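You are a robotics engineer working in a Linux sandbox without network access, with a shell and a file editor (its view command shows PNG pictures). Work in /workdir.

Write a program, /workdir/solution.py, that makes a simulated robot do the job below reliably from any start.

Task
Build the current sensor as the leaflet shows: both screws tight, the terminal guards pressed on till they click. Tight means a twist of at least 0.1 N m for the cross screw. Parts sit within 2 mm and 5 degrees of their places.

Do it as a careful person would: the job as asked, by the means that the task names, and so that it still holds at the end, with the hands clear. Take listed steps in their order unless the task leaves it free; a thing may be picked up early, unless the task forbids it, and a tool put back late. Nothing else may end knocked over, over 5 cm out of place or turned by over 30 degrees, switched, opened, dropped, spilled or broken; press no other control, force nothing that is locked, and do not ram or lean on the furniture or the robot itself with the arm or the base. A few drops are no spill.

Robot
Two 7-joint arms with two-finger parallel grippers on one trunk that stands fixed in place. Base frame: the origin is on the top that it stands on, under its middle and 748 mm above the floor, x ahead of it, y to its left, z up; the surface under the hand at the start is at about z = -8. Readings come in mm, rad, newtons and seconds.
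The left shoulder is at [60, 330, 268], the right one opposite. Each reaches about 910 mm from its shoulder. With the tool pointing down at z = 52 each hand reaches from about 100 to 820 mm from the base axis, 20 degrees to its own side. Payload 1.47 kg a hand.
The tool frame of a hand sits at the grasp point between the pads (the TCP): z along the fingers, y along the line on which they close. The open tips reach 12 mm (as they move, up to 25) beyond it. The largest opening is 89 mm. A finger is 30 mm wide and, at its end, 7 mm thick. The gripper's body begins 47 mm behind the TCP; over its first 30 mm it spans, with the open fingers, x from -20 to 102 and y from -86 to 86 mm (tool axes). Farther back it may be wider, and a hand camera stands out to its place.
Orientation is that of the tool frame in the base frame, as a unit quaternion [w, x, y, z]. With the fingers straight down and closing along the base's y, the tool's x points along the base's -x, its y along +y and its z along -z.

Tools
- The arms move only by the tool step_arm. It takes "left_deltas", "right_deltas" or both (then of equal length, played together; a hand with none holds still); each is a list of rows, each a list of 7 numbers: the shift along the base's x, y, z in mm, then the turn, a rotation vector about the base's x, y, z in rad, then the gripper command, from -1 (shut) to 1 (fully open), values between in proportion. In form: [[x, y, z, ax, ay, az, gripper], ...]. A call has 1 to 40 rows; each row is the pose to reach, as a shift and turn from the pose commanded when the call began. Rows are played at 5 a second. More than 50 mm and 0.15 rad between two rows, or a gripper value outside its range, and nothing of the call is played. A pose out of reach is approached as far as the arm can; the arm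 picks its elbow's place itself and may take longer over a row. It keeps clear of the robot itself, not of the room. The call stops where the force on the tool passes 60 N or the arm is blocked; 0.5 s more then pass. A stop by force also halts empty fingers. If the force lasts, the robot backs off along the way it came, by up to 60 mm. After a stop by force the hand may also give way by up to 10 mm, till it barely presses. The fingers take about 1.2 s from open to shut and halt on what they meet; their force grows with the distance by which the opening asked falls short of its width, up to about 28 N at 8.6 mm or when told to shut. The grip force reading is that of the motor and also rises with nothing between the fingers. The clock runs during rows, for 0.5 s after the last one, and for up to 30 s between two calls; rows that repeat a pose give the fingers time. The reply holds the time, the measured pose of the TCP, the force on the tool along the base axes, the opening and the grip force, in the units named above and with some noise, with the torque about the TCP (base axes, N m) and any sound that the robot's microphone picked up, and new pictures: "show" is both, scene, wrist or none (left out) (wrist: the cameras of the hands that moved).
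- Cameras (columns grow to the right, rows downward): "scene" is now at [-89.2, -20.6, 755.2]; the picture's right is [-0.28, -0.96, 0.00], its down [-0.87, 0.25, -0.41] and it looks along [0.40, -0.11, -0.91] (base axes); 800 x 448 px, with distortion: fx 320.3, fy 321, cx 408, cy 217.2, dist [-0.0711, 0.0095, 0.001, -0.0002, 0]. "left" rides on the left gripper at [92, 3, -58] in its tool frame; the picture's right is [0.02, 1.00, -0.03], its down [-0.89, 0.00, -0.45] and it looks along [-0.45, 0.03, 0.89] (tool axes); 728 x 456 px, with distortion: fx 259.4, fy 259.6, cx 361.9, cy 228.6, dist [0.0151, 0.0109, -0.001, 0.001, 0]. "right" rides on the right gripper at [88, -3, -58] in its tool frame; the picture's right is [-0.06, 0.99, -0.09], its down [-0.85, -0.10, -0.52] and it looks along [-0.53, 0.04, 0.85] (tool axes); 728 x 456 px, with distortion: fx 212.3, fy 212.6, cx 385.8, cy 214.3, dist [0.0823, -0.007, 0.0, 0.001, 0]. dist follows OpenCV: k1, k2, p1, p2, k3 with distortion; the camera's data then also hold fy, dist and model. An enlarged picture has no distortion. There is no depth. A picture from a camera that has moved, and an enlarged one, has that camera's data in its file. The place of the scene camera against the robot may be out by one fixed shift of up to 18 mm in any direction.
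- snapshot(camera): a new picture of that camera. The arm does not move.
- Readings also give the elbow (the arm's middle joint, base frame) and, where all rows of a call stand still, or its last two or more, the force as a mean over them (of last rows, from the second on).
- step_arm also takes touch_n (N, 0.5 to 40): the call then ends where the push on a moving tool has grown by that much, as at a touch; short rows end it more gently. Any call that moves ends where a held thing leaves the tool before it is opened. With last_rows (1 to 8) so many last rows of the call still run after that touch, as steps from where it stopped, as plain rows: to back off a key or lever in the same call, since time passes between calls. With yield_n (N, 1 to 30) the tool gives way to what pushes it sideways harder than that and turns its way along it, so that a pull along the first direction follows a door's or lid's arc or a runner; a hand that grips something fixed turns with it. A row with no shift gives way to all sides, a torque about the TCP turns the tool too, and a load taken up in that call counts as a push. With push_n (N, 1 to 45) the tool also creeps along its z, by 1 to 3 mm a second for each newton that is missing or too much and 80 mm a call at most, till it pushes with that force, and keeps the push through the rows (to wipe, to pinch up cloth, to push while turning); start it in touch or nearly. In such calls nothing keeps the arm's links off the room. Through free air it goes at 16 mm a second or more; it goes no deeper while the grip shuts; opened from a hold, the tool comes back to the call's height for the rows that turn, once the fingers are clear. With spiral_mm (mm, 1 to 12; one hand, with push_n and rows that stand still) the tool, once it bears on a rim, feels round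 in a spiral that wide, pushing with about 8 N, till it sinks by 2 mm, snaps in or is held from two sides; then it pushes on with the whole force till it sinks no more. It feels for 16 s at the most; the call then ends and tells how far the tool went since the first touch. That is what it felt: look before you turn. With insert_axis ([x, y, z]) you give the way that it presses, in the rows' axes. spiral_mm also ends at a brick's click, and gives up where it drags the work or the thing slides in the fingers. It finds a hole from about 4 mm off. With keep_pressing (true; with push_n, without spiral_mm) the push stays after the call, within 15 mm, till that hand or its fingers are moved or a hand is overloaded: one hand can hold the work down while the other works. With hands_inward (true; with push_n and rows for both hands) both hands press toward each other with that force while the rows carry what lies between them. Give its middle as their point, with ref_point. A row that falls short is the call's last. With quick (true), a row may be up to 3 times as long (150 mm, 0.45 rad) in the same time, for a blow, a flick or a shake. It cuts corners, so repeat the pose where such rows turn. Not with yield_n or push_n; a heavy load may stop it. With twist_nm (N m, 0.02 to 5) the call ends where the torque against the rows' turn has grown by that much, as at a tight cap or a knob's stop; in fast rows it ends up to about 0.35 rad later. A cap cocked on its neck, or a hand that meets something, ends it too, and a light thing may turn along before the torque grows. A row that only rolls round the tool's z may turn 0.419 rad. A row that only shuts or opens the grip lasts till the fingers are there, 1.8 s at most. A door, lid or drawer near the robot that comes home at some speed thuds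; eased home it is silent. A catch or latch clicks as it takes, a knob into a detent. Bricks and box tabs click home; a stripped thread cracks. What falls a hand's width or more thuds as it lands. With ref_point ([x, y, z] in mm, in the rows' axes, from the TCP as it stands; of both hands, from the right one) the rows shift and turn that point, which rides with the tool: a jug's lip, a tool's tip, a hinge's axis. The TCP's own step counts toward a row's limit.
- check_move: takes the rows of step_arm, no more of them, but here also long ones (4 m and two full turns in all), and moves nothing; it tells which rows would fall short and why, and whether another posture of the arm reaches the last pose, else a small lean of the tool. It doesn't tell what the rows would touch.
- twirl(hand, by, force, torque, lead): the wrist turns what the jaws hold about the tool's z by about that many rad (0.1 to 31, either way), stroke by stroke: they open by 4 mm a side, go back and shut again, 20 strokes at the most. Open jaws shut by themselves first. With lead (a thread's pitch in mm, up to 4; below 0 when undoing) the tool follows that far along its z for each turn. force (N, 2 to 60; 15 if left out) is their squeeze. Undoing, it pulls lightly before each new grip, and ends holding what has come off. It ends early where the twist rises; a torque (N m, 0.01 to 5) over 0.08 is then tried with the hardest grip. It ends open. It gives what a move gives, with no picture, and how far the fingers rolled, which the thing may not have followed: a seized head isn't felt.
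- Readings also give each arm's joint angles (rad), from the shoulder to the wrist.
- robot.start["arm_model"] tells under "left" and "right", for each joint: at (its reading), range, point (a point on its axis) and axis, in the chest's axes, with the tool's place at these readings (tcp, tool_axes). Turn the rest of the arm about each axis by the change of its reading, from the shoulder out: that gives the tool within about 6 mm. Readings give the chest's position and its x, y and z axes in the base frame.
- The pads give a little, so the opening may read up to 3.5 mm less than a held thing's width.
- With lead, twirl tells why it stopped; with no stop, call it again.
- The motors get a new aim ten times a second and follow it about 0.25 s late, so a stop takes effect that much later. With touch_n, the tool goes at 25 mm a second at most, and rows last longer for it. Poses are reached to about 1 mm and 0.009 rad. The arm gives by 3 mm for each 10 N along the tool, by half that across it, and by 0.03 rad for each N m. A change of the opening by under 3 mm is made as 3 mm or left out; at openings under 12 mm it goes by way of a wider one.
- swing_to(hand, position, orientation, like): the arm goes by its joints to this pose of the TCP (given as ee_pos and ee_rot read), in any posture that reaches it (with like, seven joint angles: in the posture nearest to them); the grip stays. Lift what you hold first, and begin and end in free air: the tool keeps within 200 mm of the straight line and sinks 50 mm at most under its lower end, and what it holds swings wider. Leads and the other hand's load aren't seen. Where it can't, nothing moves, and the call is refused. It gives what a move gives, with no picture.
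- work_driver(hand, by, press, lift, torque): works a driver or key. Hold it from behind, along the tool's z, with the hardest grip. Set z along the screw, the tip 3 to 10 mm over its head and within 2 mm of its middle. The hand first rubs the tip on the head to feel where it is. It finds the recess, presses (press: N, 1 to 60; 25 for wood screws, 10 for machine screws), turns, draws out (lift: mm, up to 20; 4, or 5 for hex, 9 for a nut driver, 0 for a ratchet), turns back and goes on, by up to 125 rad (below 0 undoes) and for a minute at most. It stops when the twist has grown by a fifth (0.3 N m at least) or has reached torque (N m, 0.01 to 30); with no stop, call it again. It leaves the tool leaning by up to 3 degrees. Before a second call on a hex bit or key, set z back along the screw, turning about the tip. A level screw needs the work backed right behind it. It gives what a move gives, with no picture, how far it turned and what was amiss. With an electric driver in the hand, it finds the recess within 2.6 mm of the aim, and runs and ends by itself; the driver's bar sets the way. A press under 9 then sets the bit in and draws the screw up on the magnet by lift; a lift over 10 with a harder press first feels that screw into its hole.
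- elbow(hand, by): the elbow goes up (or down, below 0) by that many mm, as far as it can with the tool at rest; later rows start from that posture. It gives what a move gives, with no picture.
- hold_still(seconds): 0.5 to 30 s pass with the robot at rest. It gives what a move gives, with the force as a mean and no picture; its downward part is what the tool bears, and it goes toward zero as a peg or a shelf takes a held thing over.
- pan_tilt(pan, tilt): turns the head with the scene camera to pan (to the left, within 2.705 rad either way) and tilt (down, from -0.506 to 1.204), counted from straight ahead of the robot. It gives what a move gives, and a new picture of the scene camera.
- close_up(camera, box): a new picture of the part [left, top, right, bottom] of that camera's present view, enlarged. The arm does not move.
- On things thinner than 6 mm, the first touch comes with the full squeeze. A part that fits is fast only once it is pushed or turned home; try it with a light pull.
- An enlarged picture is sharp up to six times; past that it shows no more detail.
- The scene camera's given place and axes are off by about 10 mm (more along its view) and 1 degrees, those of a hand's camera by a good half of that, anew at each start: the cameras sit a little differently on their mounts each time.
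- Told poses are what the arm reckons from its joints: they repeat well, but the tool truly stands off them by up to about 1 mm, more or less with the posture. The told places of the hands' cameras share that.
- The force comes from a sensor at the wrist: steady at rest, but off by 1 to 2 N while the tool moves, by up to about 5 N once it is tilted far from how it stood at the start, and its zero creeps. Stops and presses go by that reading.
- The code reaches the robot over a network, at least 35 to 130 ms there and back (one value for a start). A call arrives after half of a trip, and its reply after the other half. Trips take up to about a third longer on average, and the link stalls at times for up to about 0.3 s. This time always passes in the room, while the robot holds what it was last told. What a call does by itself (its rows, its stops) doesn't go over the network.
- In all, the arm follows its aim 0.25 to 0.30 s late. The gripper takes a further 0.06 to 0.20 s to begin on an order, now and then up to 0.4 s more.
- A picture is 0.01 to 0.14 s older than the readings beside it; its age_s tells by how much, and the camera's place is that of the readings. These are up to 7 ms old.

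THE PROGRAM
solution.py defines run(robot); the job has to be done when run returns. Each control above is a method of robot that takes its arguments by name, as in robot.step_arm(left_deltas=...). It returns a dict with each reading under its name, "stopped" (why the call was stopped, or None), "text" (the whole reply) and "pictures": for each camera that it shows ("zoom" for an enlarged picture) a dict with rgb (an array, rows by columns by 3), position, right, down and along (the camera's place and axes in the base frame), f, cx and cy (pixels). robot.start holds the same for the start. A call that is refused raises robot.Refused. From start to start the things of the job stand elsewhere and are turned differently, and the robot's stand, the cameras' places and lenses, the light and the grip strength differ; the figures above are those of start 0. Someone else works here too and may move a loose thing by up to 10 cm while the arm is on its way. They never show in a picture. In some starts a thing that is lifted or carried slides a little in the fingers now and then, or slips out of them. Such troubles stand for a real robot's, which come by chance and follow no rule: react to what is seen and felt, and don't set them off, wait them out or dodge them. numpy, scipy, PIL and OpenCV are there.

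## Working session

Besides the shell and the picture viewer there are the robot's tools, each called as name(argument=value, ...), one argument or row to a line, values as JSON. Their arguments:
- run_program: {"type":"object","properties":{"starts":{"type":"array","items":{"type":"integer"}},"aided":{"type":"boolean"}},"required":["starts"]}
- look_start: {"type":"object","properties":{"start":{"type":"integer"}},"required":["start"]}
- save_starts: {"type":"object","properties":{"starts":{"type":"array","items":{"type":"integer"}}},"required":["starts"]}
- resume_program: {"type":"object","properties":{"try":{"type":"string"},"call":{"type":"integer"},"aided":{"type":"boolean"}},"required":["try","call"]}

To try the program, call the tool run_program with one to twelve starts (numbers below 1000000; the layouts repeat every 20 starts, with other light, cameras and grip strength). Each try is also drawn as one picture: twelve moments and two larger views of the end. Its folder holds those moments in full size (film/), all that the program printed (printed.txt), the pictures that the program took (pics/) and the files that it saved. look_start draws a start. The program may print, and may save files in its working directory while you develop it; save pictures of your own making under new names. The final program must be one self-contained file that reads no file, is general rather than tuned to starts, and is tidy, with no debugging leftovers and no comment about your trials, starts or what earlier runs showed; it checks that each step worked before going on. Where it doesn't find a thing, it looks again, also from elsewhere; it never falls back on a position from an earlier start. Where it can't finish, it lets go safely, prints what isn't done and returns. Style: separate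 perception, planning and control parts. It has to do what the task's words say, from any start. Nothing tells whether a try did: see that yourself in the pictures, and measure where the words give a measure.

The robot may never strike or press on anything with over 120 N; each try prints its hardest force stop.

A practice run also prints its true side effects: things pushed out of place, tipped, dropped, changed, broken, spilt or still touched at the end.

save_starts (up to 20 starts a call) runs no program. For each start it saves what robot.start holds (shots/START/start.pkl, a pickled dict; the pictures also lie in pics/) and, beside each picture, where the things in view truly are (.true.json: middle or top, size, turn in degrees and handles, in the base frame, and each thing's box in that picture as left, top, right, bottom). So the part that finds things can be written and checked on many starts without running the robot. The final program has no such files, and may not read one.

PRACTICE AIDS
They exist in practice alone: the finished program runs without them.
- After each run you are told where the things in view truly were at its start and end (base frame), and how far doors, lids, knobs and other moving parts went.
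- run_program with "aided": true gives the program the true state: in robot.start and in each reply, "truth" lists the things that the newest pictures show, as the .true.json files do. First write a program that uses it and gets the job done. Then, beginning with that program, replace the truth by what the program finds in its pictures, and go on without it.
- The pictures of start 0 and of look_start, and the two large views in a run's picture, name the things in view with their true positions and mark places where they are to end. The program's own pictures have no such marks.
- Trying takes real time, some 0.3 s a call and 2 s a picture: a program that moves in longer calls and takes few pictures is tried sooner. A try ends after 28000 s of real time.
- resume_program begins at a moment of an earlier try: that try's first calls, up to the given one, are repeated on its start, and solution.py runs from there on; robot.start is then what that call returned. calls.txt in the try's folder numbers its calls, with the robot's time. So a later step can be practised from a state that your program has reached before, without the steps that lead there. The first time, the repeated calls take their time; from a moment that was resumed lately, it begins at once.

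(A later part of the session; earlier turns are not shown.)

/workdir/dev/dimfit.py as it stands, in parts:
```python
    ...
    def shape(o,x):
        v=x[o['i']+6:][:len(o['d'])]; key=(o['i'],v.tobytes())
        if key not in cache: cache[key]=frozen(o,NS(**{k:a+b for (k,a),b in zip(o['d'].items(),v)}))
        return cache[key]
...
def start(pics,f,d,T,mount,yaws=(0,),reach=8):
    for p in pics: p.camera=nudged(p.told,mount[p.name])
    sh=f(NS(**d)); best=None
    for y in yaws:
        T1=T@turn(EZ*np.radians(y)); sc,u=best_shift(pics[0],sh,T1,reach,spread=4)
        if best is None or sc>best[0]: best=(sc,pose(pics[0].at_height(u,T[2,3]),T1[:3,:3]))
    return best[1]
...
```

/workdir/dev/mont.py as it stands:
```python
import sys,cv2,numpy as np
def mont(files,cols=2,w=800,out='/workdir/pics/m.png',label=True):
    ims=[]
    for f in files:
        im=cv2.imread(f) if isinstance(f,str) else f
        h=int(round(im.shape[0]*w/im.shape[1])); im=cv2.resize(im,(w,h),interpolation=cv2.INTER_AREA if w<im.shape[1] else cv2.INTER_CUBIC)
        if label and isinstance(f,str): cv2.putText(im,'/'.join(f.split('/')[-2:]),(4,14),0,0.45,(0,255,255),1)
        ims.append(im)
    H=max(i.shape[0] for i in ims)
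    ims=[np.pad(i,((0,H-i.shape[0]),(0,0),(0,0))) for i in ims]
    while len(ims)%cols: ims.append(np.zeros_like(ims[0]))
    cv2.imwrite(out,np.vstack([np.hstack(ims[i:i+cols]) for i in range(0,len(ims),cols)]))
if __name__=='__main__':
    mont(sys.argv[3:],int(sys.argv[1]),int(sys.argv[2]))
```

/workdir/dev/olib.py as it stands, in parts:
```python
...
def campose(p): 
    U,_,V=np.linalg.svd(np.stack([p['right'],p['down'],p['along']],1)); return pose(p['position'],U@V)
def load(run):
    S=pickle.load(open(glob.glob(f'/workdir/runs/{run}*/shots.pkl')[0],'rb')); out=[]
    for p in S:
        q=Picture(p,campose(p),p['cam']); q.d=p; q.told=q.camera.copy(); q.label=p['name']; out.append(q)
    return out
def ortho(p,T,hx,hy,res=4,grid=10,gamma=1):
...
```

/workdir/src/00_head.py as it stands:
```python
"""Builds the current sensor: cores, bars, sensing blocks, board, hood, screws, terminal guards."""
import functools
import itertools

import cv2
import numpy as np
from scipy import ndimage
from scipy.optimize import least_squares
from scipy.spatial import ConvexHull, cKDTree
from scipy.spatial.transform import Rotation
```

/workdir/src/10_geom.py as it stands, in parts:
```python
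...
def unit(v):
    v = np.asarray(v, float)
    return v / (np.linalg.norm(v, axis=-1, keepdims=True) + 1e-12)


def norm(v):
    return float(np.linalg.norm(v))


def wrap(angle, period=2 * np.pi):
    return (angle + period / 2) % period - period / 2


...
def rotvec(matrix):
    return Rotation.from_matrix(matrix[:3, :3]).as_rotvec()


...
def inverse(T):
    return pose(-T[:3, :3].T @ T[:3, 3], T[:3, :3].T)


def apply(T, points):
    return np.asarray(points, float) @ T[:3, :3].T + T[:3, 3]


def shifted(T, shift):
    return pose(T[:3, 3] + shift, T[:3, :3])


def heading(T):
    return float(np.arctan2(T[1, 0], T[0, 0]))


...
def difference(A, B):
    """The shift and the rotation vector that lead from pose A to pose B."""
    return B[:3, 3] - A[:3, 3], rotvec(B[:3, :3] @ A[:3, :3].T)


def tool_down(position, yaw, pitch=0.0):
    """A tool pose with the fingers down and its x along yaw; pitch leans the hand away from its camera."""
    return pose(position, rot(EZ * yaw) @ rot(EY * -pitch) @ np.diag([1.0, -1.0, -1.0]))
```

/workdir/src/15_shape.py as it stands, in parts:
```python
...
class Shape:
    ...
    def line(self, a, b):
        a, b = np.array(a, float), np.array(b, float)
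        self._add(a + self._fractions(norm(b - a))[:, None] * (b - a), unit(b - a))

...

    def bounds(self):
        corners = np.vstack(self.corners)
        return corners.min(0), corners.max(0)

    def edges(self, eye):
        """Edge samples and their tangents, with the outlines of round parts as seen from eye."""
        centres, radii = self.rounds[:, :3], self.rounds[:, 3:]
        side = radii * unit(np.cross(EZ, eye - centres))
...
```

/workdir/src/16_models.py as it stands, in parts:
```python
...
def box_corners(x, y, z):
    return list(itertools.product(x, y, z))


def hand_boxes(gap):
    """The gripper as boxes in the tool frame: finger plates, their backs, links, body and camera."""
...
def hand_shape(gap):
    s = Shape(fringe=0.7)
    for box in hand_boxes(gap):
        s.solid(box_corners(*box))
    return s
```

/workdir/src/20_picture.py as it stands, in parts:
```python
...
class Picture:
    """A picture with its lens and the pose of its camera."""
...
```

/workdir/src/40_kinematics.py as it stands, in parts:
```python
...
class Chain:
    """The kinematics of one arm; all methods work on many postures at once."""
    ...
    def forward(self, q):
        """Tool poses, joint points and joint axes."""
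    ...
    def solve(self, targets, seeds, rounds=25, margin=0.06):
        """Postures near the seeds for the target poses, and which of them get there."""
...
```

View /workdir/pics/m.png

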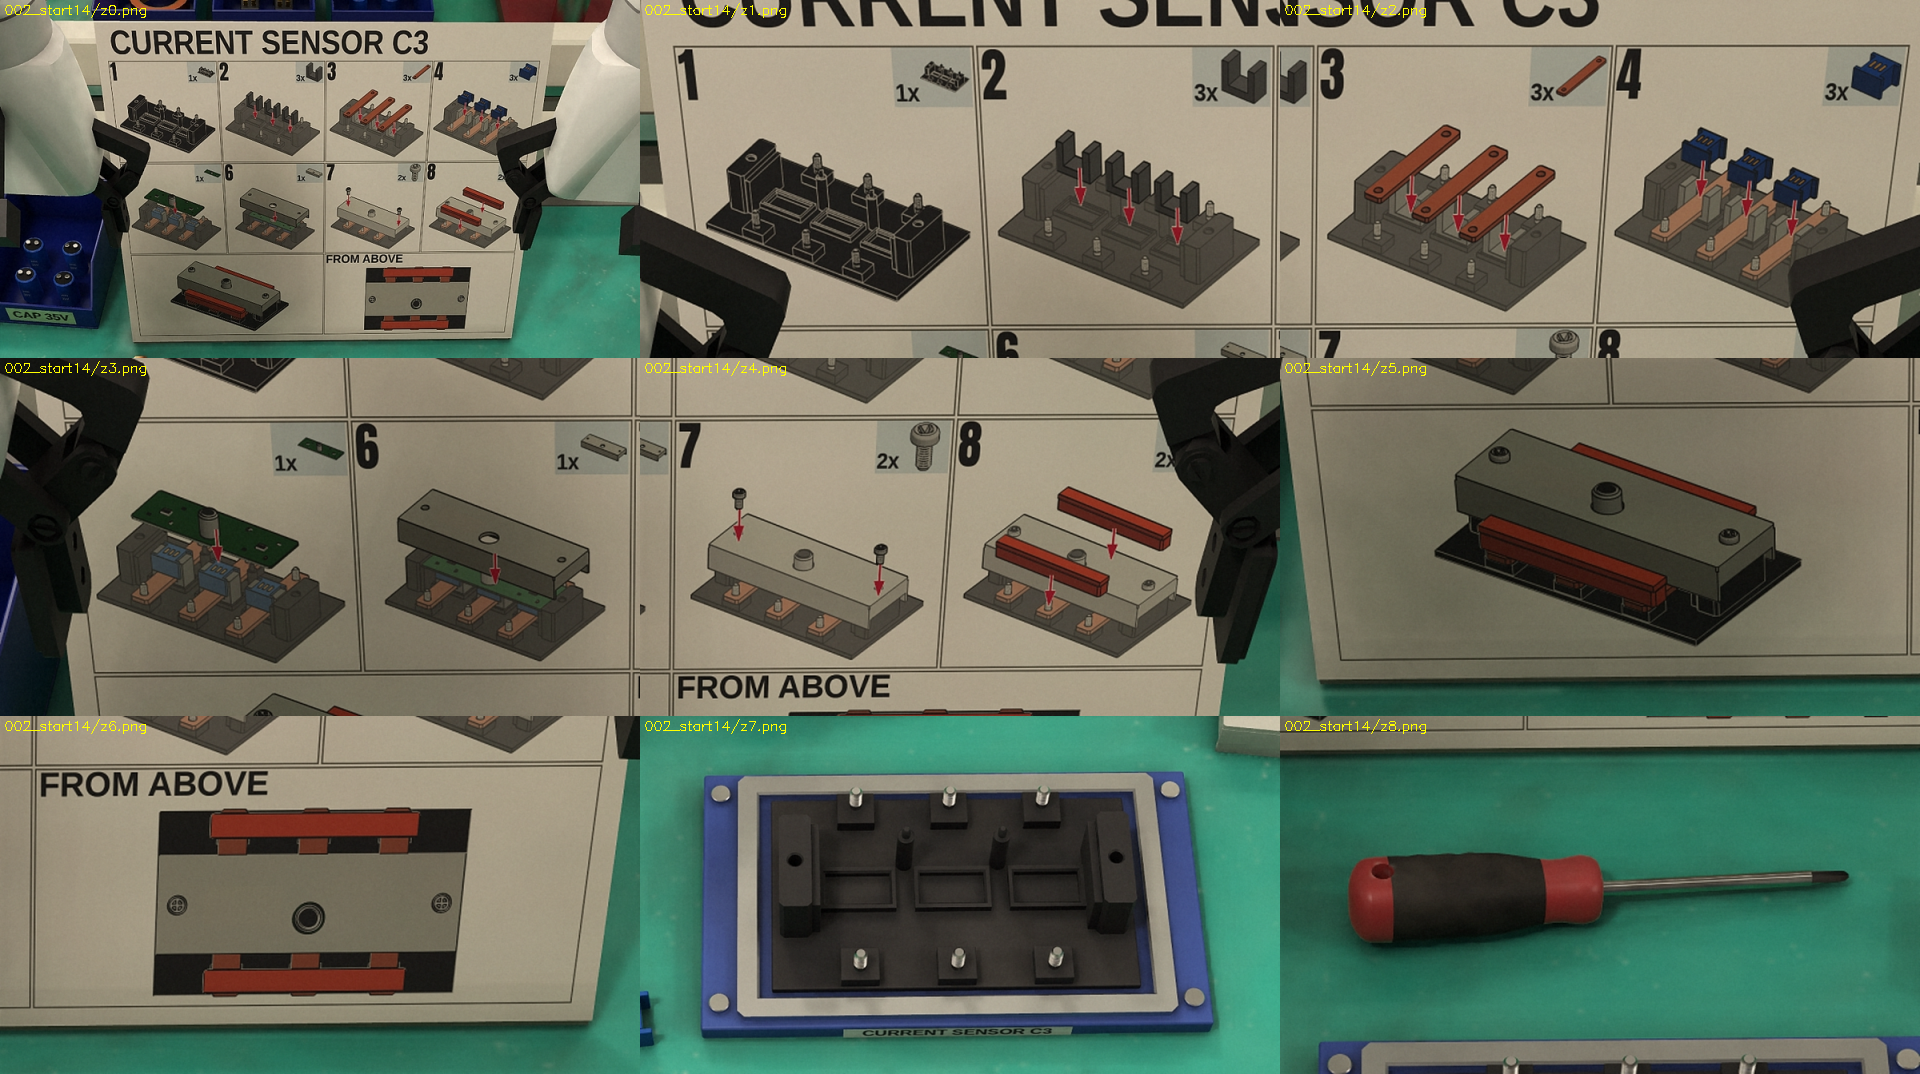

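```bash
cd /workdir && cat > dev/t7.py <<'E'
exec(open('/workdir/dev/olib.py').read())
s=pickle.load(open('shots/14/start.pkl','rb'))
for side in ('left','right'):
    c=Chain(s,side); print(c.low,c.high)
    T,P,A=c.forward(np.array([0,0,0,np.pi/2,0,np.pi/2,0.])); print(P[0],A[0],T[0])
P=load('005')
for p in P[:4]: print(p.name,p.d['box'],p.focal,p.centre,p.camera[:3].ravel(), {k:type(v).__name__ for k,v in p.d.items()})
for k in range(20):
    s=pickle.load(open(f'shots/{k}/start.pkl','rb'))
    print(k,np.round(s['left_ee_pos']),np.round(s['left_joint angles'],1),np.round(s['right_ee_pos']),np.round(s['right_joint angles'],1),s['head pan, tilt'],[ (p['rgb'].shape[1],round(p['f'])) for p in s['pictures'].values()])
E
python3 dev/t7.py
```

```text
[-3.05 -2.02 -3.05 -0.05 -3.05 -1.66 -3.05] [3.05 2.06 3.05 3.16 3.05 3.11 3.05]
[[ 60.1  329.88 268.1 ]
 [ 60.1  329.88 268.1 ]
 [ 60.19 329.88 561.16]
 [112.67 329.9  561.09]
 [455.09 329.83 638.59]
 [455.09 329.83 638.59]
 [531.1  329.86 541.6 ]] [[ 0.  0. -1.]
 [ 0.  1.  0.]
 [-0.  0. -1.]
 [ 0.  1.  0.]
 [-1.  0.  0.]
 [ 0.  1.  0.]
 [ 0.  0.  1.]] [[  1.    -0.    -0.   531.04]
 [ -0.    -1.    -0.   329.86]
 [ -0.     0.    -1.   391.8 ]
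 [  0.     0.     0.     1.  ]]
[-3.05 -2.02 -3.05 -0.05 -3.05 -1.66 -3.05] [3.05 2.06 3.05 3.16 3.05 3.11 3.05]
[[  59.9  -330.12  268.1 ]
 [  59.9  -330.12  268.1 ]
 [  59.92 -330.14  561.18]
 [ 112.39 -330.16  561.19]
 [ 454.94 -330.21  638.63]
 [ 454.94 -330.21  638.63]
 [ 530.95 -330.24  541.59]] [[ 0.  0.  1.]
 [ 0.  1.  0.]
 [-0.  0.  1.]
 [ 0.  1.  0.]
 [ 1. -0. -0.]
 [ 0.  1.  0.]
 [-0.  0. -1.]] [[   1.     -0.     -0.    530.94]
 [  -0.     -1.      0.   -330.19]
 [  -0.     -0.     -1.    391.79]
 [   0.      0.      0.      1.  ]]
right [192, 103, 570, 340] [481.8 481.8] [354.1 229.6] [  0.69  -0.71  -0.13 367.6   -0.72  -0.68  -0.11 -21.7   -0.01   0.17  -0.98 217.  ] {'position': 'ndarray', 'right': 'ndarray', 'down': 'ndarray', 'along': 'ndarray', 'f': 'float', 'cx': 'float', 'cy': 'float', 'age_s': 'float', 'rgb': 'ndarray', 'cam': 'str', 'name': 'str', 'box': 'list', 'truth': 'list', 'tools': 'dict', 'gaps': 'dict', 'q': 'dict'}
right [330, 166, 475, 257] [1246.9 1246.9] [229.2 282.5] [  0.69  -0.71  -0.13 367.6   -0.72  -0.68  -0.11 -21.8   -0.01   0.17  -0.98 217.  ] {'position': 'ndarray', 'right': 'ndarray', 'down': 'ndarray', 'along': 'ndarray', 'f': 'float', 'cx': 'float', 'cy': 'float', 'age_s': 'float', 'rgb': 'ndarray', 'cam': 'str', 'name': 'str', 'box': 'list', 'truth': 'list', 'tools': 'dict', 'gaps': 'dict', 'q': 'dict'}
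right [182, 97, 581, 346] [459. 459.] [353.8 229.6] [  1.    -0.06   0.02 336.6   -0.03  -0.71  -0.71  85.3    0.05   0.71  -0.71 153.5 ] {'position': 'ndarray', 'right': 'ndarray', 'down': 'ndarray', 'along': 'ndarray', 'f': 'float', 'cx': 'float', 'cy': 'float', 'age_s': 'float', 'rgb': 'ndarray', 'cam': 'str', 'name': 'str', 'box': 'list', 'truth': 'list', 'tools': 'dict', 'gaps': 'dict', 'q': 'dict'}
right [331, 181, 478, 273] [1234.7 1234.7] [220.8 205.8] [  1.    -0.06   0.02 336.1   -0.03  -0.71  -0.71  85.2    0.05   0.71  -0.71 153.5 ] {'position': 'ndarray', 'right': 'ndarray', 'down': 'ndarray', 'along': 'ndarray', 'f': 'float', 'cx': 'float', 'cy': 'float', 'age_s': 'float', 'rgb': 'ndarray', 'cam': 'str', 'name': 'str', 'box': 'list', 'truth': 'list', 'tools': 'dict', 'gaps': 'dict', 'q': 'dict'}
0 [462. -11. 350.] [ 0.5  0.2  0.2  1.5 -0.   1.5 -2.4] [ 427. -321.  247.] [ 1.3 -0.8 -1.   2.3 -0.6  1.4 -2.5] [-0.283, 1.145] [(800, 320), (728, 212), (728, 259)]
1 [493. -17. 285.] [ 0.5  0.3  0.2  1.5 -0.1  1.3 -2.4] [ 388. -337.  314.] [ 1.3 -1.  -0.8  2.2 -0.6  1.7 -2.5] [0.016, 1.127] [(800, 312), (728, 270), (728, 288)]
2 [405. 497. 292.] [-1.1 -0.4  0.6  2.2  0.2  1.3  2.5] [463.   1. 252.] [ 0.6  0.2  0.1  1.8 -0.   1.2 -2.4] [0.421, 1.121] [(800, 326), (728, 245), (728, 241)]
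3 [386. 326. 299.] [-0.8 -0.7  0.6  2.3  0.4  1.4  2.8] [461. -41. 247.] [ 0.5  0.1  0.1  1.9 -0.   1.2 -2.5] [0.009, 1.129] [(800, 347), (728, 280), (728, 266)]
4 [462.  -8. 243.] [ 0.4  0.2  0.3  1.8 -0.1  1.2 -2.4] [ 465. -464.  300.] [-1.2 -0.3  0.8  2.   0.2  1.3  2.7] [-0.222, 1.127] [(800, 324), (728, 251), (728, 256)]
5 [416. 204. 302.] [ 1.2 -0.5 -0.7  2.2 -0.3  1.4 -2.5] [ 410. -214.  290.] [ 1.1 -0.5 -0.7  2.2 -0.3  1.3 -2.5] [-0.157, 1.068] [(800, 332), (728, 226), (728, 264)]
6 [363. 546. 355.] [-0.6 -0.4  0.   2.   0.   1.5  2.5] [463.  17. 265.] [ 0.6  0.2  0.2  1.7 -0.   1.2 -2.4] [0.494, 1.138] [(800, 391), (728, 219), (728, 233)]
7 [495. 252. 314.] [ 1.8 -0.7 -1.2  1.9 -0.7  1.6 -2.4] [383. -80. 310.] [ 0.7 -0.2 -0.1  2.1 -0.   1.3 -2.5] [-0.072, 1.117] [(800, 336), (728, 229), (728, 217)]
8 [221. 697. 319.] [-1.7 -0.3  0.5  2.1  0.2  1.4  1.8] [497.  -6. 321.] [ 0.4  0.2  0.3  1.5 -0.1  1.4 -2.5] [0.093, 1.098] [(800, 317), (728, 229), (728, 258)]
9 [407. 220. 257.] [ 1.2 -0.6 -0.8  2.3 -0.4  1.3 -2.5] [ 442. -136.  294.] [ 1.1 -0.2 -0.6  2.  -0.1  1.3 -2.6] [0.194, 1.14] [(800, 337), (728, 227), (728, 234)]
10 [488. 378. 289.] [-1.1 -0.3  0.9  2.   0.2  1.3  2.8] [388. -52. 328.] [ 0.7 -0.2 -0.   1.9 -0.   1.4 -2.4] [-0.045, 1.19] [(800, 380), (728, 269), (728, 255)]
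11 [435. 354. 309.] [-0.9 -0.5  0.7  2.1  0.3  1.4  2.8] [389. -45. 297.] [ 0.6 -0.2  0.1  2.   0.   1.3 -2.4] [0.255, 1.086] [(800, 394), (728, 274), (728, 244)]
12 [441. 464. 286.] [-0.9 -0.3  0.5  2.1  0.1  1.3  2.7] [532. -19. 309.] [ 0.2  0.3  0.5  1.4 -0.2  1.4 -2.4] [0.061, 1.11] [(800, 357), (728, 238), (728, 258)]
13 [430. 171. 250.] [ 1.3 -0.4 -0.8  2.2 -0.3  1.2 -2.5] [ 409. -216.  279.] [ 1.1 -0.5 -0.7  2.2 -0.3  1.3 -2.5] [-0.11, 1.103] [(800, 349), (728, 248), (728, 266)]
14 [411. 213. 294.] [ 1.  -0.4 -0.5  2.2 -0.2  1.3 -2.6] [ 414. -208.  308.] [ 1.1 -0.5 -0.7  2.2 -0.3  1.4 -2.5] [0.017, 1.108] [(800, 289), (728, 249), (728, 268)]
15 [352. 172. 330.] [ 1.1 -0.6 -0.5  2.2 -0.2  1.5 -2.4] [ 429. -173.  305.] [ 1.2 -0.3 -0.6  2.1 -0.2  1.3 -2.6] [-0.021, 1.121] [(800, 355), (728, 245), (728, 243)]
16 [377. 267. 340.] [ 1.2 -0.7 -0.7  2.2 -0.4  1.6 -2.5] [ 375. -114.  347.] [ 0.9 -0.3 -0.3  2.  -0.1  1.4 -2.5] [-0.145, 1.101] [(800, 416), (728, 277), (728, 267)]
17 [463.  -1. 354.] [ 0.5  0.2  0.2  1.5 -0.   1.5 -2.4] [ 366. -526.  355.] [-1.1 -0.4  0.4  2.1  0.2  1.5  2.4] [-0.476, 1.065] [(800, 355), (728, 283), (728, 248)]
18 [400. 233. 318.] [ 1.2 -0.6 -0.7  2.2 -0.4  1.5 -2.5] [ 373. -120.  322.] [ 1.  -0.4 -0.3  2.1 -0.1  1.4 -2.4] [-0.194, 1.176] [(800, 315), (728, 237), (728, 250)]
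19 [420. 194. 254.] [ 1.3 -0.4 -0.8  2.3 -0.3  1.2 -2.5] [ 364. -145.  338.] [ 1.  -0.4 -0.4  2.1 -0.2  1.4 -2.4] [0.054, 1.107] [(800, 369), (728, 227), (728, 220)]
```

```bash
cd /workdir && cat solution.py; python3 - <<'E'
import json,glob
for k in list(range(22))+[40,41,1000,1001]:
    t=json.load(open(f'/workdir/shots/{k}/pics/000_scene.true.json'))['things']
    print(k,[ (x['foot_top_z'][0]-10,x['size'][0]) for x in t if 'base' in x['name']],end='; ')
E
```

```text
exec(open('/workdir/dev/xlib.py').read())
exec(open('/workdir/src/40_kinematics.py').read())
import builtins,time
def run(robot):
    global print
    log=open('log.txt','w'); print=lambda *a: builtins.print(*a,file=log,flush=True)
    x=X(robot); D=np.radians; C=Chain(robot.start,'left')
    x.swing('right',tool_down([300,-520,280],D(-30)))
    def sw(T,seed):
        q,ok=C.solve(T,seed); print('want',q[0],ok); x.swing('left',T,q[0].tolist())
        print('  fk err',difference(C.forward(x.last['left_joint angles'])[0][0],tool(x.last,'left'))[0])
    sw(tool_down([350,250,250],0),[0.3,-0.5,0,2.2,0,1.4,0])
    sw(tool_down([350,250,150],0),[1.0,-0.5,-0.7,2.2,-0.4,1.4,0])
    x.move('left',tool_down([350,250,130],0)); print(np.array(x.last['left_joint angles']))
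    x.move('left',tool_down([350,0,130],0)); print(np.array(x.last['left_joint angles']))
    x.move('left',tool_down([350,250,130],0)); print(np.array(x.last['left_joint angles']))
    r=robot.check_move(left_deltas=[[-50,0,0,0,0,0,1],[-150,50,0,0,0,0,1],[-190,80,-100,0,0,0,1]]); print({k:v for k,v in r.items() if k!='truth'})
    r=robot.check_move(left_deltas=[[0,0,0,0,0,1.5,1],[0,0,0,0,0,3,1],[0,0,0,0,0,4,1]]); print(r['text'])
    r=robot.check_move(left_deltas=[[0,-100,0,0,0,0,1]]); print({k:v for k,v in r.items() if k!='truth'})
    r=robot.check_move(left_deltas=[[-270,-190,0,0,0,0,1],[-270,-208,-100,0,0,0,1]]); print(r['text'])
    sw(tool_down([166,405,100],D(35)),[-0.6,-0.3,0,2.9,3.0,-0.6,-3])
    sw(tool_down([166,405,100],D(-50)),[-0.6,-0.3,0,2.9,3.0,-0.6,1.5])
    sw(tool_down([166,405,100],D(120)),[-0.6,-0.3,0,2.9,3.0,-0.6,-1.5])
    r=robot.check_move(left_deltas=[[0,0,-75,0,0,0,1],[0,0,0,0,0,0,1],[100,-100,0,0,0,0,1],[180,-450,0,0,0,0,1]]); print(r['text'])
    sw(tool_down([230,-5,60],D(-90)),[1,0,0,2.2,0,1.4,0])
    x.grip('left',-0.6); x.grip('left',-0.6)
    def st(rows,**kw):
        t=time.time(); t0=x.last['t']; r=x.last=robot.step_arm(left_deltas=[list(a)+[0]*(6-len(a))+[-0.6] for a in rows],**kw)
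        print(rows[-1],kw,'->',r['left_ee_pos'],r['left_ee_rot'],r['left_ft_force'],r['left_moment'],r['stopped'],round(r['t']-t0,1),round(time.time()-t,1)); return r
    st([(0,0,0)]); st([(0.3,0,0)]); st([(0.3,0,0)]); st([(0,0.3,0)]); st([(0,0,-0.3)]); st([(0,0,0,0,0,0.004)]); st([(0,0,0,0.004,0,0)]);st([(0,0,0)]*4)
    st([(0,0,-20)]); st([(0,0,0)])
    r=st([(0,0,-2*k) for k in range(1,12)],touch_n=3); print(r['text'])
    st([(0,0,0)]*3); st([(0,0,1)]); st([(0,0,3)])
    st([(0,0,-0.5*k) for k in range(1,16)],touch_n=2); st([(0,0,0)]*3); st([(0,0,-1)]*3);st([(0,0,-1)]*3);st([(1,0,0)]*3); st([(0,0,5)])
    r=st([(0,0,0)]*15,push_n=10); print(r['text'][-300:]); st([(0,0,0)]*3); st([(0,0,30)])
    st([(0,0,-50)],touch_n=5); st([(0,0,0)]*3); st([(0,0,30)])
0 [(-8.0, 165.0)]; 1 []; 2 [(-7.0, 159.0)]; 3 []; 4 [(-7.0, 169.0)]; 5 []; 6 [(-4.0, 163.0)]; 7 [(-2.0, 167.0)]; 8 []; 9 [(-1.0, 159.0)]; 10 []; 11 [(-6.0, 162.0)]; 12 []; 13 [(-4.0, 168.0)]; 14 [(-1.0, 162.0)]; 15 []; 16 [(-9.0, 171.0)]; 17 []; 18 [(-9.0, 168.0)]; 19 []; 20 []; 21 [(-3.0, 169.0)]; 40 []; 41 []; 1000 []; 1001 []; 
```

View /workdir/runs/006_start14/film.png

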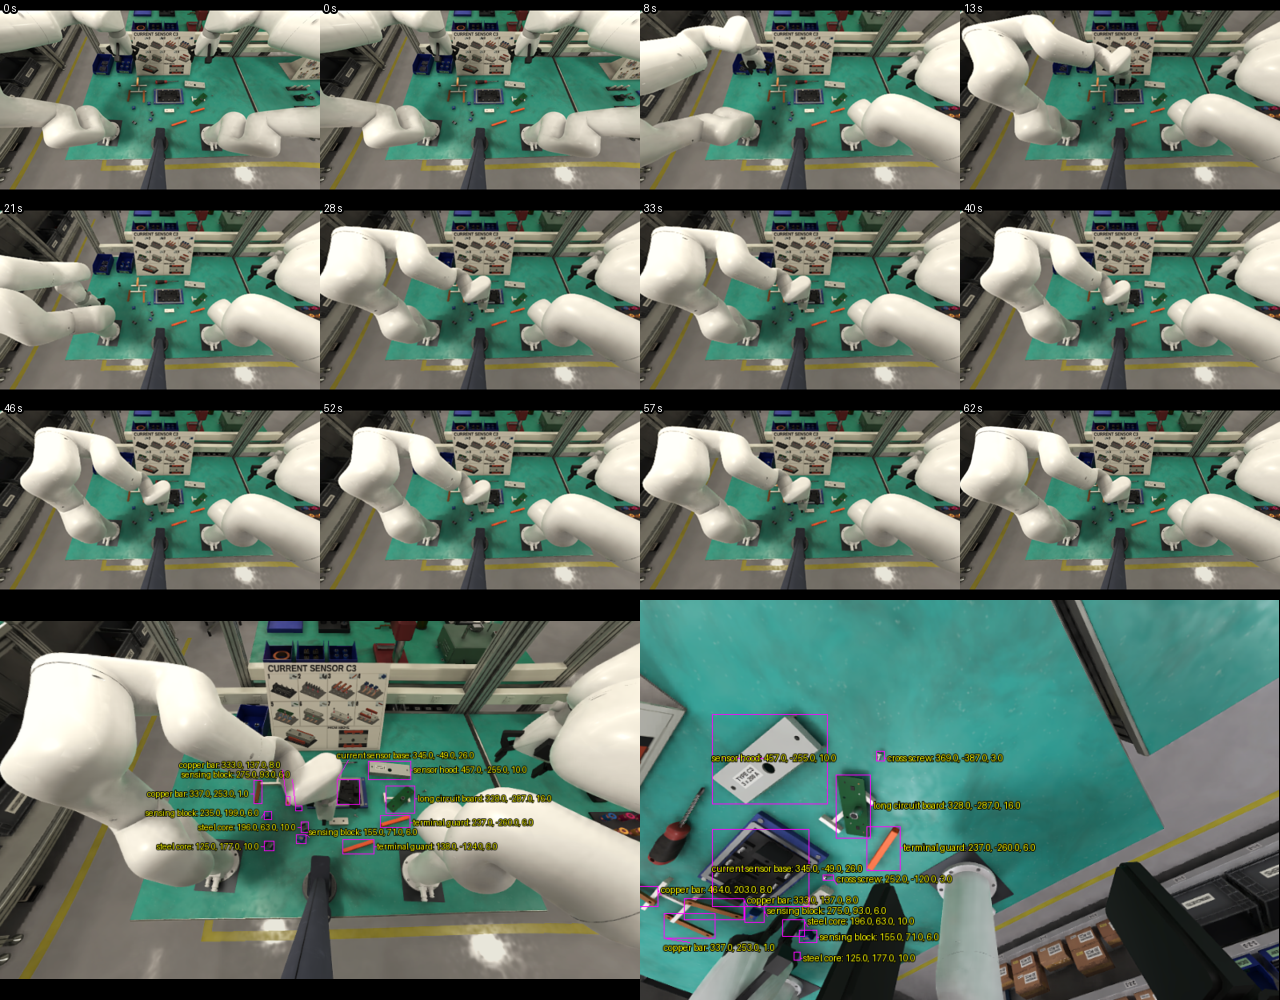

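```bash
cd /workdir && cat > src/18_world.py <<'E'
class Thing:
    """A thing on the table: its kind, its model and the pose in which it was last seen."""

    def __init__(self, kind, shape, T):
        self.kind, self.shape, self.pose = kind, shape, T
        self.seat = None

    @property
    def centre(self):
        return apply(self.pose, np.mean(self.shape.bounds(), 0))

    @property
    def radius(self):
        return norm(np.diff(self.shape.bounds(), axis=0)) / 2

    @property
    def screen(self):
        return self.shape, self.pose


def box_distance(points, low, high):
    outside = np.maximum(np.subtract(low, points), points - high)
    return np.linalg.norm(np.maximum(outside, 0), axis=-1) + np.minimum(outside.max(-1), 0)


def post_distance(points, x, y, radius, top):
    return np.maximum(np.hypot(points[..., 0] - x, points[..., 1] - y) - radius, points[..., 2] - top)


def mast_distance(points):
    """How far points are from the mast that bears the scene camera, with its foot and bracket."""
    lean = -0.14 * np.maximum(points[..., 2] - 100, 0)
    return np.min([post_distance(points, 0, 0, 50, 38), post_distance(points, 0, 0, 37, 100),
                   box_distance(points, (-105, -21, 80), (75, 21, 107)), post_distance(points, lean, 0, 28, 900),
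                   np.linalg.norm(points - (-110, 0, 760), axis=-1) - 90], 0)


def column_distance(points, sides=SIGNS):
    """How far points are from the columns on which the arms stand."""
    return np.min([[post_distance(points, 60, 330 * k, 52, 330), post_distance(points, 60, 330 * k, 64, 25),
                    post_distance(points, -5, 330 * k, 45, 70)] for k in sides], (0, 1))


class World:
    """What is known about the table and the things on it."""

    def __init__(self):
        self.table = -5.0
        self.scale = 1.0
        self.fixture = self.base = None
        self.things = []

    def loose(self, kind):
        return [thing for thing in self.things if thing.kind is kind and thing.seat is None]

    def fitted(self):
        return [thing for thing in self.things if thing.seat is not None]

    def near(self, point, reach, skip=()):
        return [t for t in self.things if t not in skip and norm(t.centre - point) < reach + t.radius]

    def move_base(self, T):
        self.base.pose = T
        for thing in self.fitted():
            thing.pose = T @ thing.seat

    def backdrop_distance(self, points):
        """How far points are from the leaflet, the bins and the shelves behind the fixture."""
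        x, y, z = np.moveaxis(apply(inverse(self.fixture.pose), points), -1, 0)
        leaflet = np.max([0.82 * (165 - y) + 0.57 * z, z - 300, np.abs(x) - 260], 0)
        return np.minimum(leaflet, 430 - y)

    def room_distance(self, points):
        """How far points are from the table top and from all that is tall, but for the arms."""
        return np.min([points[..., 2] - self.table, mast_distance(points), self.backdrop_distance(points)], 0)

    def distance(self, points, skip=()):
        """How far points are from the room, the arms' columns and the boxes round the things."""
        found = np.minimum(self.room_distance(points), column_distance(points))
        low = points[..., 2] < self.table + 130
        for thing in self.things:
            if thing not in skip and low.any():
                local = apply(inverse(thing.pose), points[low])
                found[low] = np.minimum(found[low], box_distance(local, *thing.shape.bounds()))
        return found
E
cat > src/42_ways.py <<'E'
def surface_points(box, spacing):
    axes = [np.linspace(a, b, int(np.ceil((b - a) / spacing)) + 1) for a, b in box]
    grid = np.array(box_corners(*axes))
    low, high = np.transpose(box)
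    return grid[((grid == low) | (grid == high)).any(1)]


@functools.lru_cache(None)
def hand_points(gap, spacing=34.0):
    return np.vstack([surface_points(box, spacing) for box in hand_boxes(gap)])


def carried(poses, points):
    """The points, given in the tool frame, for each of the tool poses."""
    poses = np.reshape(poses, (-1, 4, 4))
    return points @ poses[:, :3, :3].transpose(0, 2, 1) + poses[:, None, :3, 3]


def blend(start, end, step=40.0, spin=0.14, extra_turn=0.0):
    """Poses in even steps from start (left out) to end; extra_turn is added to the turn about the vertical."""
    w, *_, z = Rotation.from_matrix(end[:3, :3] @ start[:3, :3].T).as_quat(scalar_first=True)
    twist = wrap(2 * np.arctan2(z, w))
    lean = rotvec(rot(-twist * EZ) @ end[:3, :3] @ start[:3, :3].T)
    twist += extra_turn
    shift = end[:3, 3] - start[:3, 3]
    count = int(max(norm(shift) / step, np.hypot(twist, norm(lean)) / spin)) + 1
    return [pose(start[:3, 3] + f * shift, rot(f * twist * EZ) @ rot(f * lean) @ start[:3, :3])
            for f in np.arange(1, count + 1) / count]


class Planner:
    """Finds postures and free ways for one arm."""

    EASY = np.array([0.7, -0.2, -0.3, 2.2, -0.1, 1.0, 0.0])
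    WEIGHTS = np.array([0.25, 0.3, 0.25, 0.1, 0.2, 0.1, 0.06])
    SEEDS = np.array([(q1, -0.3, q3, 2.4, q5, q6, q7) for q1, q3 in ((-0.6, 0), (0.6, 0), (1.8, 0), (1.5, -1), (0, 1))
                      for q5, q6 in ((0, 1), (1.6, 1.2), (-1.6, 1.2), (0, -0.7), (2.9, -0.7), (-2.9, -0.7))
                      for q7 in (-1.6, 1.6)])
    RADII = np.array([70, 68, 62, 66, 66, 54, 48, 46, 46, 46, 58, 46, 44, 42])
    MARGIN = 12.0

    def __init__(self, chain, world):
        self.chain, self.world = chain, world
        self.side = int(np.sign(chain.shoulder[1]))
        self.hand = hand_points(FULL_GAP)
        self.skip = ()
        self.other = np.zeros((0, 4))

    def links(self, q):
        """Tool poses and the centres of balls that cover the links."""
        T, points, axes = self.chain.forward(q)
        shoulder, top, elbow, wrist, flange = (points[:, i] for i in (1, 2, 3, 4, 6))
        forearm = axes[:, 4] * np.sign(((wrist - elbow) * axes[:, 4]).sum(1, keepdims=True))
        balls = [shoulder + f * (top - shoulder) for f in (0, 0.3, 0.6, 0.85)] + [elbow]
        balls += [wrist - d * forearm for d in (280, 225, 170, 115, 60, 0)]
        return T, np.stack(balls + [flange - d * T[:, :3, 2] for d in (105, 60, 15)], 1)

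    def body(self, q):
        """The whole arm in one posture as balls (centre, radius), for the other arm to keep clear of."""
        T, balls = self.links(q)
        hand = np.array([(0, 0, -110, 62), (0, 45, -45, 48), (0, -45, -45, 48), (0, 0, 0, 50), (80, 0, -80, 42)])
        return np.vstack([np.column_stack([balls[0], self.RADII]),
                          np.column_stack([apply(T[0], hand[:, :3]), hand[:, 3]])])

    def from_other(self, points):
        gaps = cdist(points.reshape(-1, 3), self.other[:, :3]) - self.other[:, 3]
        return gaps.min(1, initial=1e3).reshape(points.shape[:-1])

    def arm_room(self, q):
        """For each posture, the least distance of the links from the room, the other arm and the own hand."""
        T, balls = self.links(q)
        outer = np.min([self.world.room_distance(balls), balls[..., 2] - self.world.table - 35,
                        self.from_other(balls), column_distance(balls, [-self.side])], 0) - self.RADII
        wrist = column_distance(balls[:, 7:], [self.side]) - self.RADII[7:] + 6
        hand = carried(T, self.hand[::3])
        own = np.linalg.norm(hand[:, :, None] - balls[:, None, :9], axis=3) - self.RADII[:9]
        return np.min([outer.min(1), wrist.min(1), own.min((1, 2))], 0)

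    def hand_room(self, poses):
        """For each tool pose, the least distance of the hand and its load from anything else."""
        points = carried(poses, self.hand)
        return np.minimum(self.world.distance(points, self.skip), self.from_other(points)).min(1)

    def strain(self, q):
        """How awkward postures are."""
        spare = np.minimum(q - self.chain.low, self.chain.high - q)
        return ((q - self.EASY) ** 2 * self.WEIGHTS + 3 * np.maximum(1 - spare / 0.4, 0) ** 2).sum(-1)

    def postures(self, poses):
        """Postures for the first pose from which the tool gets through the others, and their strains; best first."""
        q, there = self.chain.solve(poses[-1], self.SEEDS)
        q, strain = q[there], np.zeros(there.sum())
        for T in poses[::-1]:
            if len(q):
                q, there = self.chain.solve(T, q, 8)
                there &= self.arm_room(q) > 4
                q, strain = q[there], np.maximum(strain, self.strain(q))[there]
        order = np.argsort(strain)
        return q[order], strain[order]

    def follow(self, q, poses):
        """The postures in which the arm passes the poses, or None if it can't."""
        path = [q]
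        for T in poses:
            solved, there = self.chain.solve(T, path[-1], 6, 0.03)
            if not there[0] or np.abs(solved[0] - path[-1]).max() > 0.6:
                return None
            path.append(solved[0])
        room = self.arm_room(path)
        return np.array(path[1:]) if room.min() > min(2, room[0] - 2) else None

    def routes(self, start, end):
        """Free ways of the tool, each up, across and down, the low and direct ones first."""
        ends = np.array([start, end])
        need = np.minimum(self.hand_room(ends) - 1, self.MARGIN)
        heights = carried(ends, self.hand)[..., 2].min(1) - self.world.table
        twist = wrap(heading(end @ inverse(start)))
        for extra_turn in (0, -2 * np.pi * np.sign(twist)):
            for detour in (None, (300, 150 * self.side)):
                for level in (0, 25, 45, 60, 80, 110, 160, 230):
                    first, last = (shifted(T, EZ * max(level - h, 0)) for T, h in zip(ends, heights))
                    across = blend(first, last, 20 if detour else 40, 0.07 if detour else 0.14, extra_turn)
                    if detour:
                        bow = np.append(detour - (first[:2, 3] + last[:2, 3]) / 2, 0)
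                        across = [shifted(T, bow * np.sin(np.pi * k / len(across))) for k, T in enumerate(across, 1)]
                    way = [start, *blend(start, first), *across, *blend(last, end)]
                    fine = np.array([T for a, b in zip(way, way[1:]) for T in blend(a, b, 14, 0.1)])
                    away = np.linalg.norm(fine[:, None, :3, 3] - ends[:, :3, 3], axis=2)
                    if (self.hand_room(fine) > np.minimum((need + 0.1 * np.maximum(away - 30, 0)).min(1),
                                                          self.MARGIN)).all():
                        yield [T for a, b in zip(way, way[1:]) for T in blend(a, b, 45, 0.145)]
                        break

    def swing_is_free(self, a, b, need):
        """Whether the straight way between two postures is free and keeps close to the tool's straight line."""
        q = np.linspace(a, b, int(np.abs(b - a).max() / 0.08) + 3)
        T = self.chain.forward(q)[0]
        places = T[:, :3, 3]
        stray = cdist(places, np.linspace(places[0], places[-1], 20)).min(1).max()
        if stray > 160 or places[:, 2].min() < min(places[[0, -1], 2]) - 35:
            return False
        room = self.arm_room(q)
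        return room.min() > min(8, room[0] - 1, room[-1] - 1) and self.hand_room(T).min() > need

    def swings(self, start, goal, random):
        """Postures that lead from start to goal by straight ways of the joints, or None."""
        need = min(2 * self.MARGIN, *self.hand_room(self.chain.forward([start, goal])[0]) - 3)
        trees = [[start]], [[goal]]
        if self.swing_is_free(start, goal, need):
            return [goal]
        for k in range(250):
            middle = start + random.uniform(0, 1, 7) * (goal - start)
            middle += random.uniform(0, 0.6) * (self.EASY - middle) + random.normal(0, 0.25 + k / 400, 7)
            middle = np.clip(middle, self.chain.low + 0.15, self.chain.high - 0.15)
            if self.arm_room(middle)[0] < 20 or self.hand_room(self.chain.forward(middle)[0])[0] < 50:
                continue
            links = []
            for tree in trees:
                nearest = sorted(tree, key=lambda path: len(path) + norm(path[-1] - middle))[:3]
                link = next((path for path in nearest if self.swing_is_free(path[-1], middle, need)), None)
                if link:
                    links.append(link)
                    tree.append(link + [middle])
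            if len(links) == 2:
                return links[0][1:] + [middle] + links[1][::-1]
        return None
E
cat > src/50_control.py <<'E'
# ----------------------------------------------------------------------------------------------
# Control: arms and cameras
# ----------------------------------------------------------------------------------------------

class Trouble(Exception):
    """A step did not work."""


class Unreachable(Trouble):
    """The arm found no way to a pose."""


class Rig:
    """The robot with its newest readings."""

    def __init__(self, robot, world):
        self.robot, self.reading = robot, robot.start
        self.random = np.random.default_rng(0)
        self.arms = [Arm(self, side, world) for side in ("left", "right")]
        self.scene = Camera(self, "scene", robot.start["pictures"]["scene"])

    def call(self, control, **arguments):
        try:
            reply = getattr(self.robot, control)(**arguments)
        except self.robot.Refused as refusal:
            raise Unreachable(f"{control} was refused: {refusal}") from refusal
        if "left_ee_pos" in reply:
            self.reading = reply
        return reply

    def turn_head(self, pan, tilt_down):
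        self.scene.told = told_pose(self.call("pan_tilt", pan=pan, tilt=tilt_down)["pictures"]["scene"])


def told_pose(data):
    axes = Rotation.from_matrix(np.column_stack([data["right"], data["down"], data["along"]]))
    return pose(data["position"], axes.as_matrix())


class Camera:
    """A camera, fixed or on an arm, and the error of its told pose."""

    def __init__(self, rig, name, data, arm=None):
        self.rig, self.name, self.arm = rig, name, arm
        self.lens = Picture(data, np.eye(4), name)
        self.told = inverse(self.carrier) @ told_pose(data)
        self.error = np.eye(4)

    @property
    def carrier(self):
        return self.arm.pose if self.arm else np.eye(4)

    @property
    def mount(self):
        return self.told @ self.error

    def picture(self, data):
        picture = Picture(data, told_pose(data) @ self.error, self.name)
        picture.screens = [(hand_shape(round(arm.gap)), arm.pose) for arm in self.rig.arms]
        return picture

    def whole(self):
        return self.picture(self.rig.call("snapshot", camera=self.name)["pictures"][self.name])

    def part(self, middle, zoom):
        """An enlarged picture round a pixel of the whole view."""
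        half = self.lens.size / 2 / np.clip(zoom, 1, 6)
        middle = np.clip(middle, half, self.lens.size - half)
        box = np.round([*(middle - half), *(middle + half)]).astype(int).tolist()
        return self.picture(self.rig.call("close_up", camera=self.name, box=box)["pictures"]["zoom"])

    def close_up(self, points, margin=0.0):
        """An enlarged picture of these points and of so many mm round them."""
        local = apply(inverse(self.carrier @ self.mount), np.atleast_2d(points))
        pixels = self.lens.pixels(local[:, None] + margin * np.array([EX, -EX, EY, -EY])).reshape(-1, 2)
        pixels = np.clip(pixels, 0, self.lens.size)
        low, high = pixels.min(0), pixels.max(0)
        return self.part((low + high) / 2, (self.lens.size / (high - low + 1)).min())


class Arm:
    """One arm with its gripper, its camera and what it holds."""

    def __init__(self, rig, side, world):
        self.rig, self.side, self.world = rig, side, world
        self.camera = Camera(rig, side, rig.reading["pictures"][side], self)
        self._planner = Planner(Chain(rig.reading, side), world)
        self.opening = FULL_GAP
        self.load = self.load_pose = None

    def read(self, name):
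        return np.array(self.rig.reading[f"{self.side}_{name}"], float)

    @property
    def pose(self):
        return pose(self.read("ee_pos"), Rotation.from_quat(self.read("ee_rot"), scalar_first=True).as_matrix())

    @property
    def joints(self):
        return self.read("joint angles")

    @property
    def gap(self):
        return float(self.read("finger_gap"))

    @property
    def other(self):
        return next(arm for arm in self.rig.arms if arm is not self)

    @property
    def planner(self):
        """The arm's planner, brought up to date with the opening, the load and the other arm."""
        planner = self._planner
        planner.hand, planner.skip = hand_points(round(self.gap)), (self.load,)
        if self.load:
            box = np.transpose(self.load.shape.bounds())
            planner.hand = np.vstack([planner.hand, apply(self.load_pose, surface_points(box, 15))])
        planner.other = self.other._planner.body(self.other.joints)
        return planner

    def rows(self, poses, start):
        rows, spin = [], np.zeros(3)
        for T in poses:
            shift, short = difference(start, T)
            spin = min((short + k * 2 * np.pi * unit(short) for k in (0, -1, 1)), key=lambda v, last=spin: norm(v - last))
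            rows.append([*shift.tolist(), *spin.tolist(), float(np.clip(2 * self.opening / FULL_GAP - 1, -1, 1))])
        return {f"{self.side}_deltas": rows}

    def play(self, poses, **options):
        """Moves through the poses, one row each; tells why it stopped early, or None."""
        start = self.pose
        for k in range(0, len(poses), 40):
            chunk = poses[k:k + 40]
            stopped = self.rig.call("step_arm", **self.rows(chunk, start), **options)["stopped"]
            if stopped:
                return stopped
            start = chunk[-1]
        return None

    def move(self, target, step=30.0, **options):
        return self.play(blend(self.pose, target, step), **options)

    def shift(self, shift, step=30.0, **options):
        return self.move(shifted(self.pose, shift), step, **options)

    def rest(self, rows=2):
        self.play([self.pose] * rows)

    def grip(self, opening):
        if opening != self.opening:
            self.opening = opening
            self.rest()

    def reaches(self, poses):
        """Whether the robot itself finds all these poses in reach."""
        thinned = poses[::-1][::len(poses) // 40 + 1][::-1]
        return "fall short" not in self.rig.call("check_move", **self.rows(thinned, self.pose))["text"]

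    def travel(self, target, onward=()):
        """Goes through free air to the target, in a posture that also reaches the onward poses."""
        planner = self.planner
        ahead = [T for a, b in zip([target, *onward], onward) for T in blend(a, b, 40, 0.25)]
        postures, strains = planner.postures([target, *ahead])
        for way in planner.routes(self.pose, target):
            path = planner.follow(self.joints, way + ahead)
            if path is None or planner.strain(path[len(way) - 1:]).max() > min(strains, default=np.inf) + 1.5:
                continue
            if self.reaches(way + ahead):
                return self.pass_through(way)
        for posture in postures[np.argsort(strains + 0.2 * np.abs(postures - self.joints).sum(1))][:3]:
            try:
                self.swing_above(target, posture)
            except Unreachable:
                continue
            way = blend(self.pose, target)
            if self.reaches(way + ahead):
                return self.pass_through(way)
        raise Unreachable(f"the {self.side} arm finds no way to {target[:3, 3].round()}")

    def pass_through(self, way):
        stopped = self.play(way)
        shift, spin = difference(self.pose, way[-1])
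        if stopped or norm(shift) > 6 or norm(spin) > 0.05:
            raise Unreachable(f"the {self.side} arm did not get through: {stopped}")

    def airy(self, T, posture):
        """The way up from a pose to where the hand has room to swing, and the posture there."""
        planner, way = self.planner, [T]
        while planner.hand_room(way[-1])[0] < 70 and len(way) < 8:
            path = planner.follow(posture, [shifted(way[-1], 25 * EZ)])
            if path is None or np.diff(planner.hand_room([way[-1], shifted(way[-1], 25 * EZ)]))[0] < -1:
                break
            way, posture = way + [shifted(way[-1], 25 * EZ)], path[0]
        return way, posture

    def swing_above(self, target, posture):
        """Changes the posture by the joints and ends above the target."""
        way, _ = self.airy(self.pose, self.joints)
        if len(way) > 1:
            self.pass_through(way[1:])
        stations = self.planner.swings(self.joints, self.airy(target, posture)[1], self.rig.random)
        if stations is None:
            raise Unreachable(f"the {self.side} arm has no room to change its posture")
        for q in stations:
            T = self._planner.chain.forward(q)[0][0]
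            quaternion = Rotation.from_matrix(T[:3, :3]).as_quat(scalar_first=True)
            reply = self.rig.call("swing_to", hand=self.side, position=T[:3, 3].tolist(),
                                  orientation=quaternion.tolist(), like=q.tolist())
            if reply["stopped"]:
                raise Trouble(f"the {self.side} arm was stopped: {reply['stopped']}")

    def park(self):
        """Takes the arm up and aside, out of the other's way and out of the scene camera's view."""
        home = tool_down((310, 410 * self._planner.side, 320), 0.0)
        if norm(self.pose[:3, 3] - home[:3, 3]) > 10:
            posture = self._planner.chain.solve(home, [1.3, -0.9, -1.1, 2.3, -0.7, 1.5, 0.6])[0][0]
            try:
                self.swing_above(home, posture)
            except Unreachable:
                self.travel(home)

    def view(self, point, yaw, slant, distance):
        """The tool pose from which the camera looks at the point: from the side yaw, slant off the vertical."""
        mount = self.camera.mount
        T = tool_down((0, 0, 0), yaw, np.arctan2(-mount[0, 2], mount[2, 2]) - slant)
        return shifted(T, point + distance * rot(EZ * yaw) @ rot(EY * slant) @ EZ - T[:3, :3] @ mount[:3, 3])
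E
python3 - <<'E'
import re
p='/workdir/src/00_head.py'; s=open(p).read()
s=s.replace("from scipy.spatial.transform","from scipy.spatial.distance import cdist\nfrom scipy.spatial.transform"); open(p,'w').write(s)
p='/workdir/src/15_shape.py'; s=open(p).read()
s=s.replace("""    def bounds(self):
        corners = np.vstack(self.corners)
        return corners.min(0), corners.max(0)
""","""    def bounds(self):
        corners = np.vstack(self.corners)
        return corners.min(0), corners.max(0)

    def box(self):
        return np.array(box_corners(*np.transpose(self.bounds())))
"""); open(p,'w').write(s)
E
cat > dev/t8.py <<'E'
exec(open('/workdir/dev/olib.py').read())
ims=[]
for k in list(range(20))+[20,21,40,41]:
    s=pickle.load(open(f'shots/{k}/start.pkl','rb')); d=s['pictures']['scene']; p=Picture(d,campose(d),'scene')
    ims.append(ortho(p,pose((340,20,0),rot(-EZ*np.pi/2)),330,230,res=0.5,grid=0))
mont(ims,6,330)
E
python3 dev/t8.py
```

```text
(no output)
```

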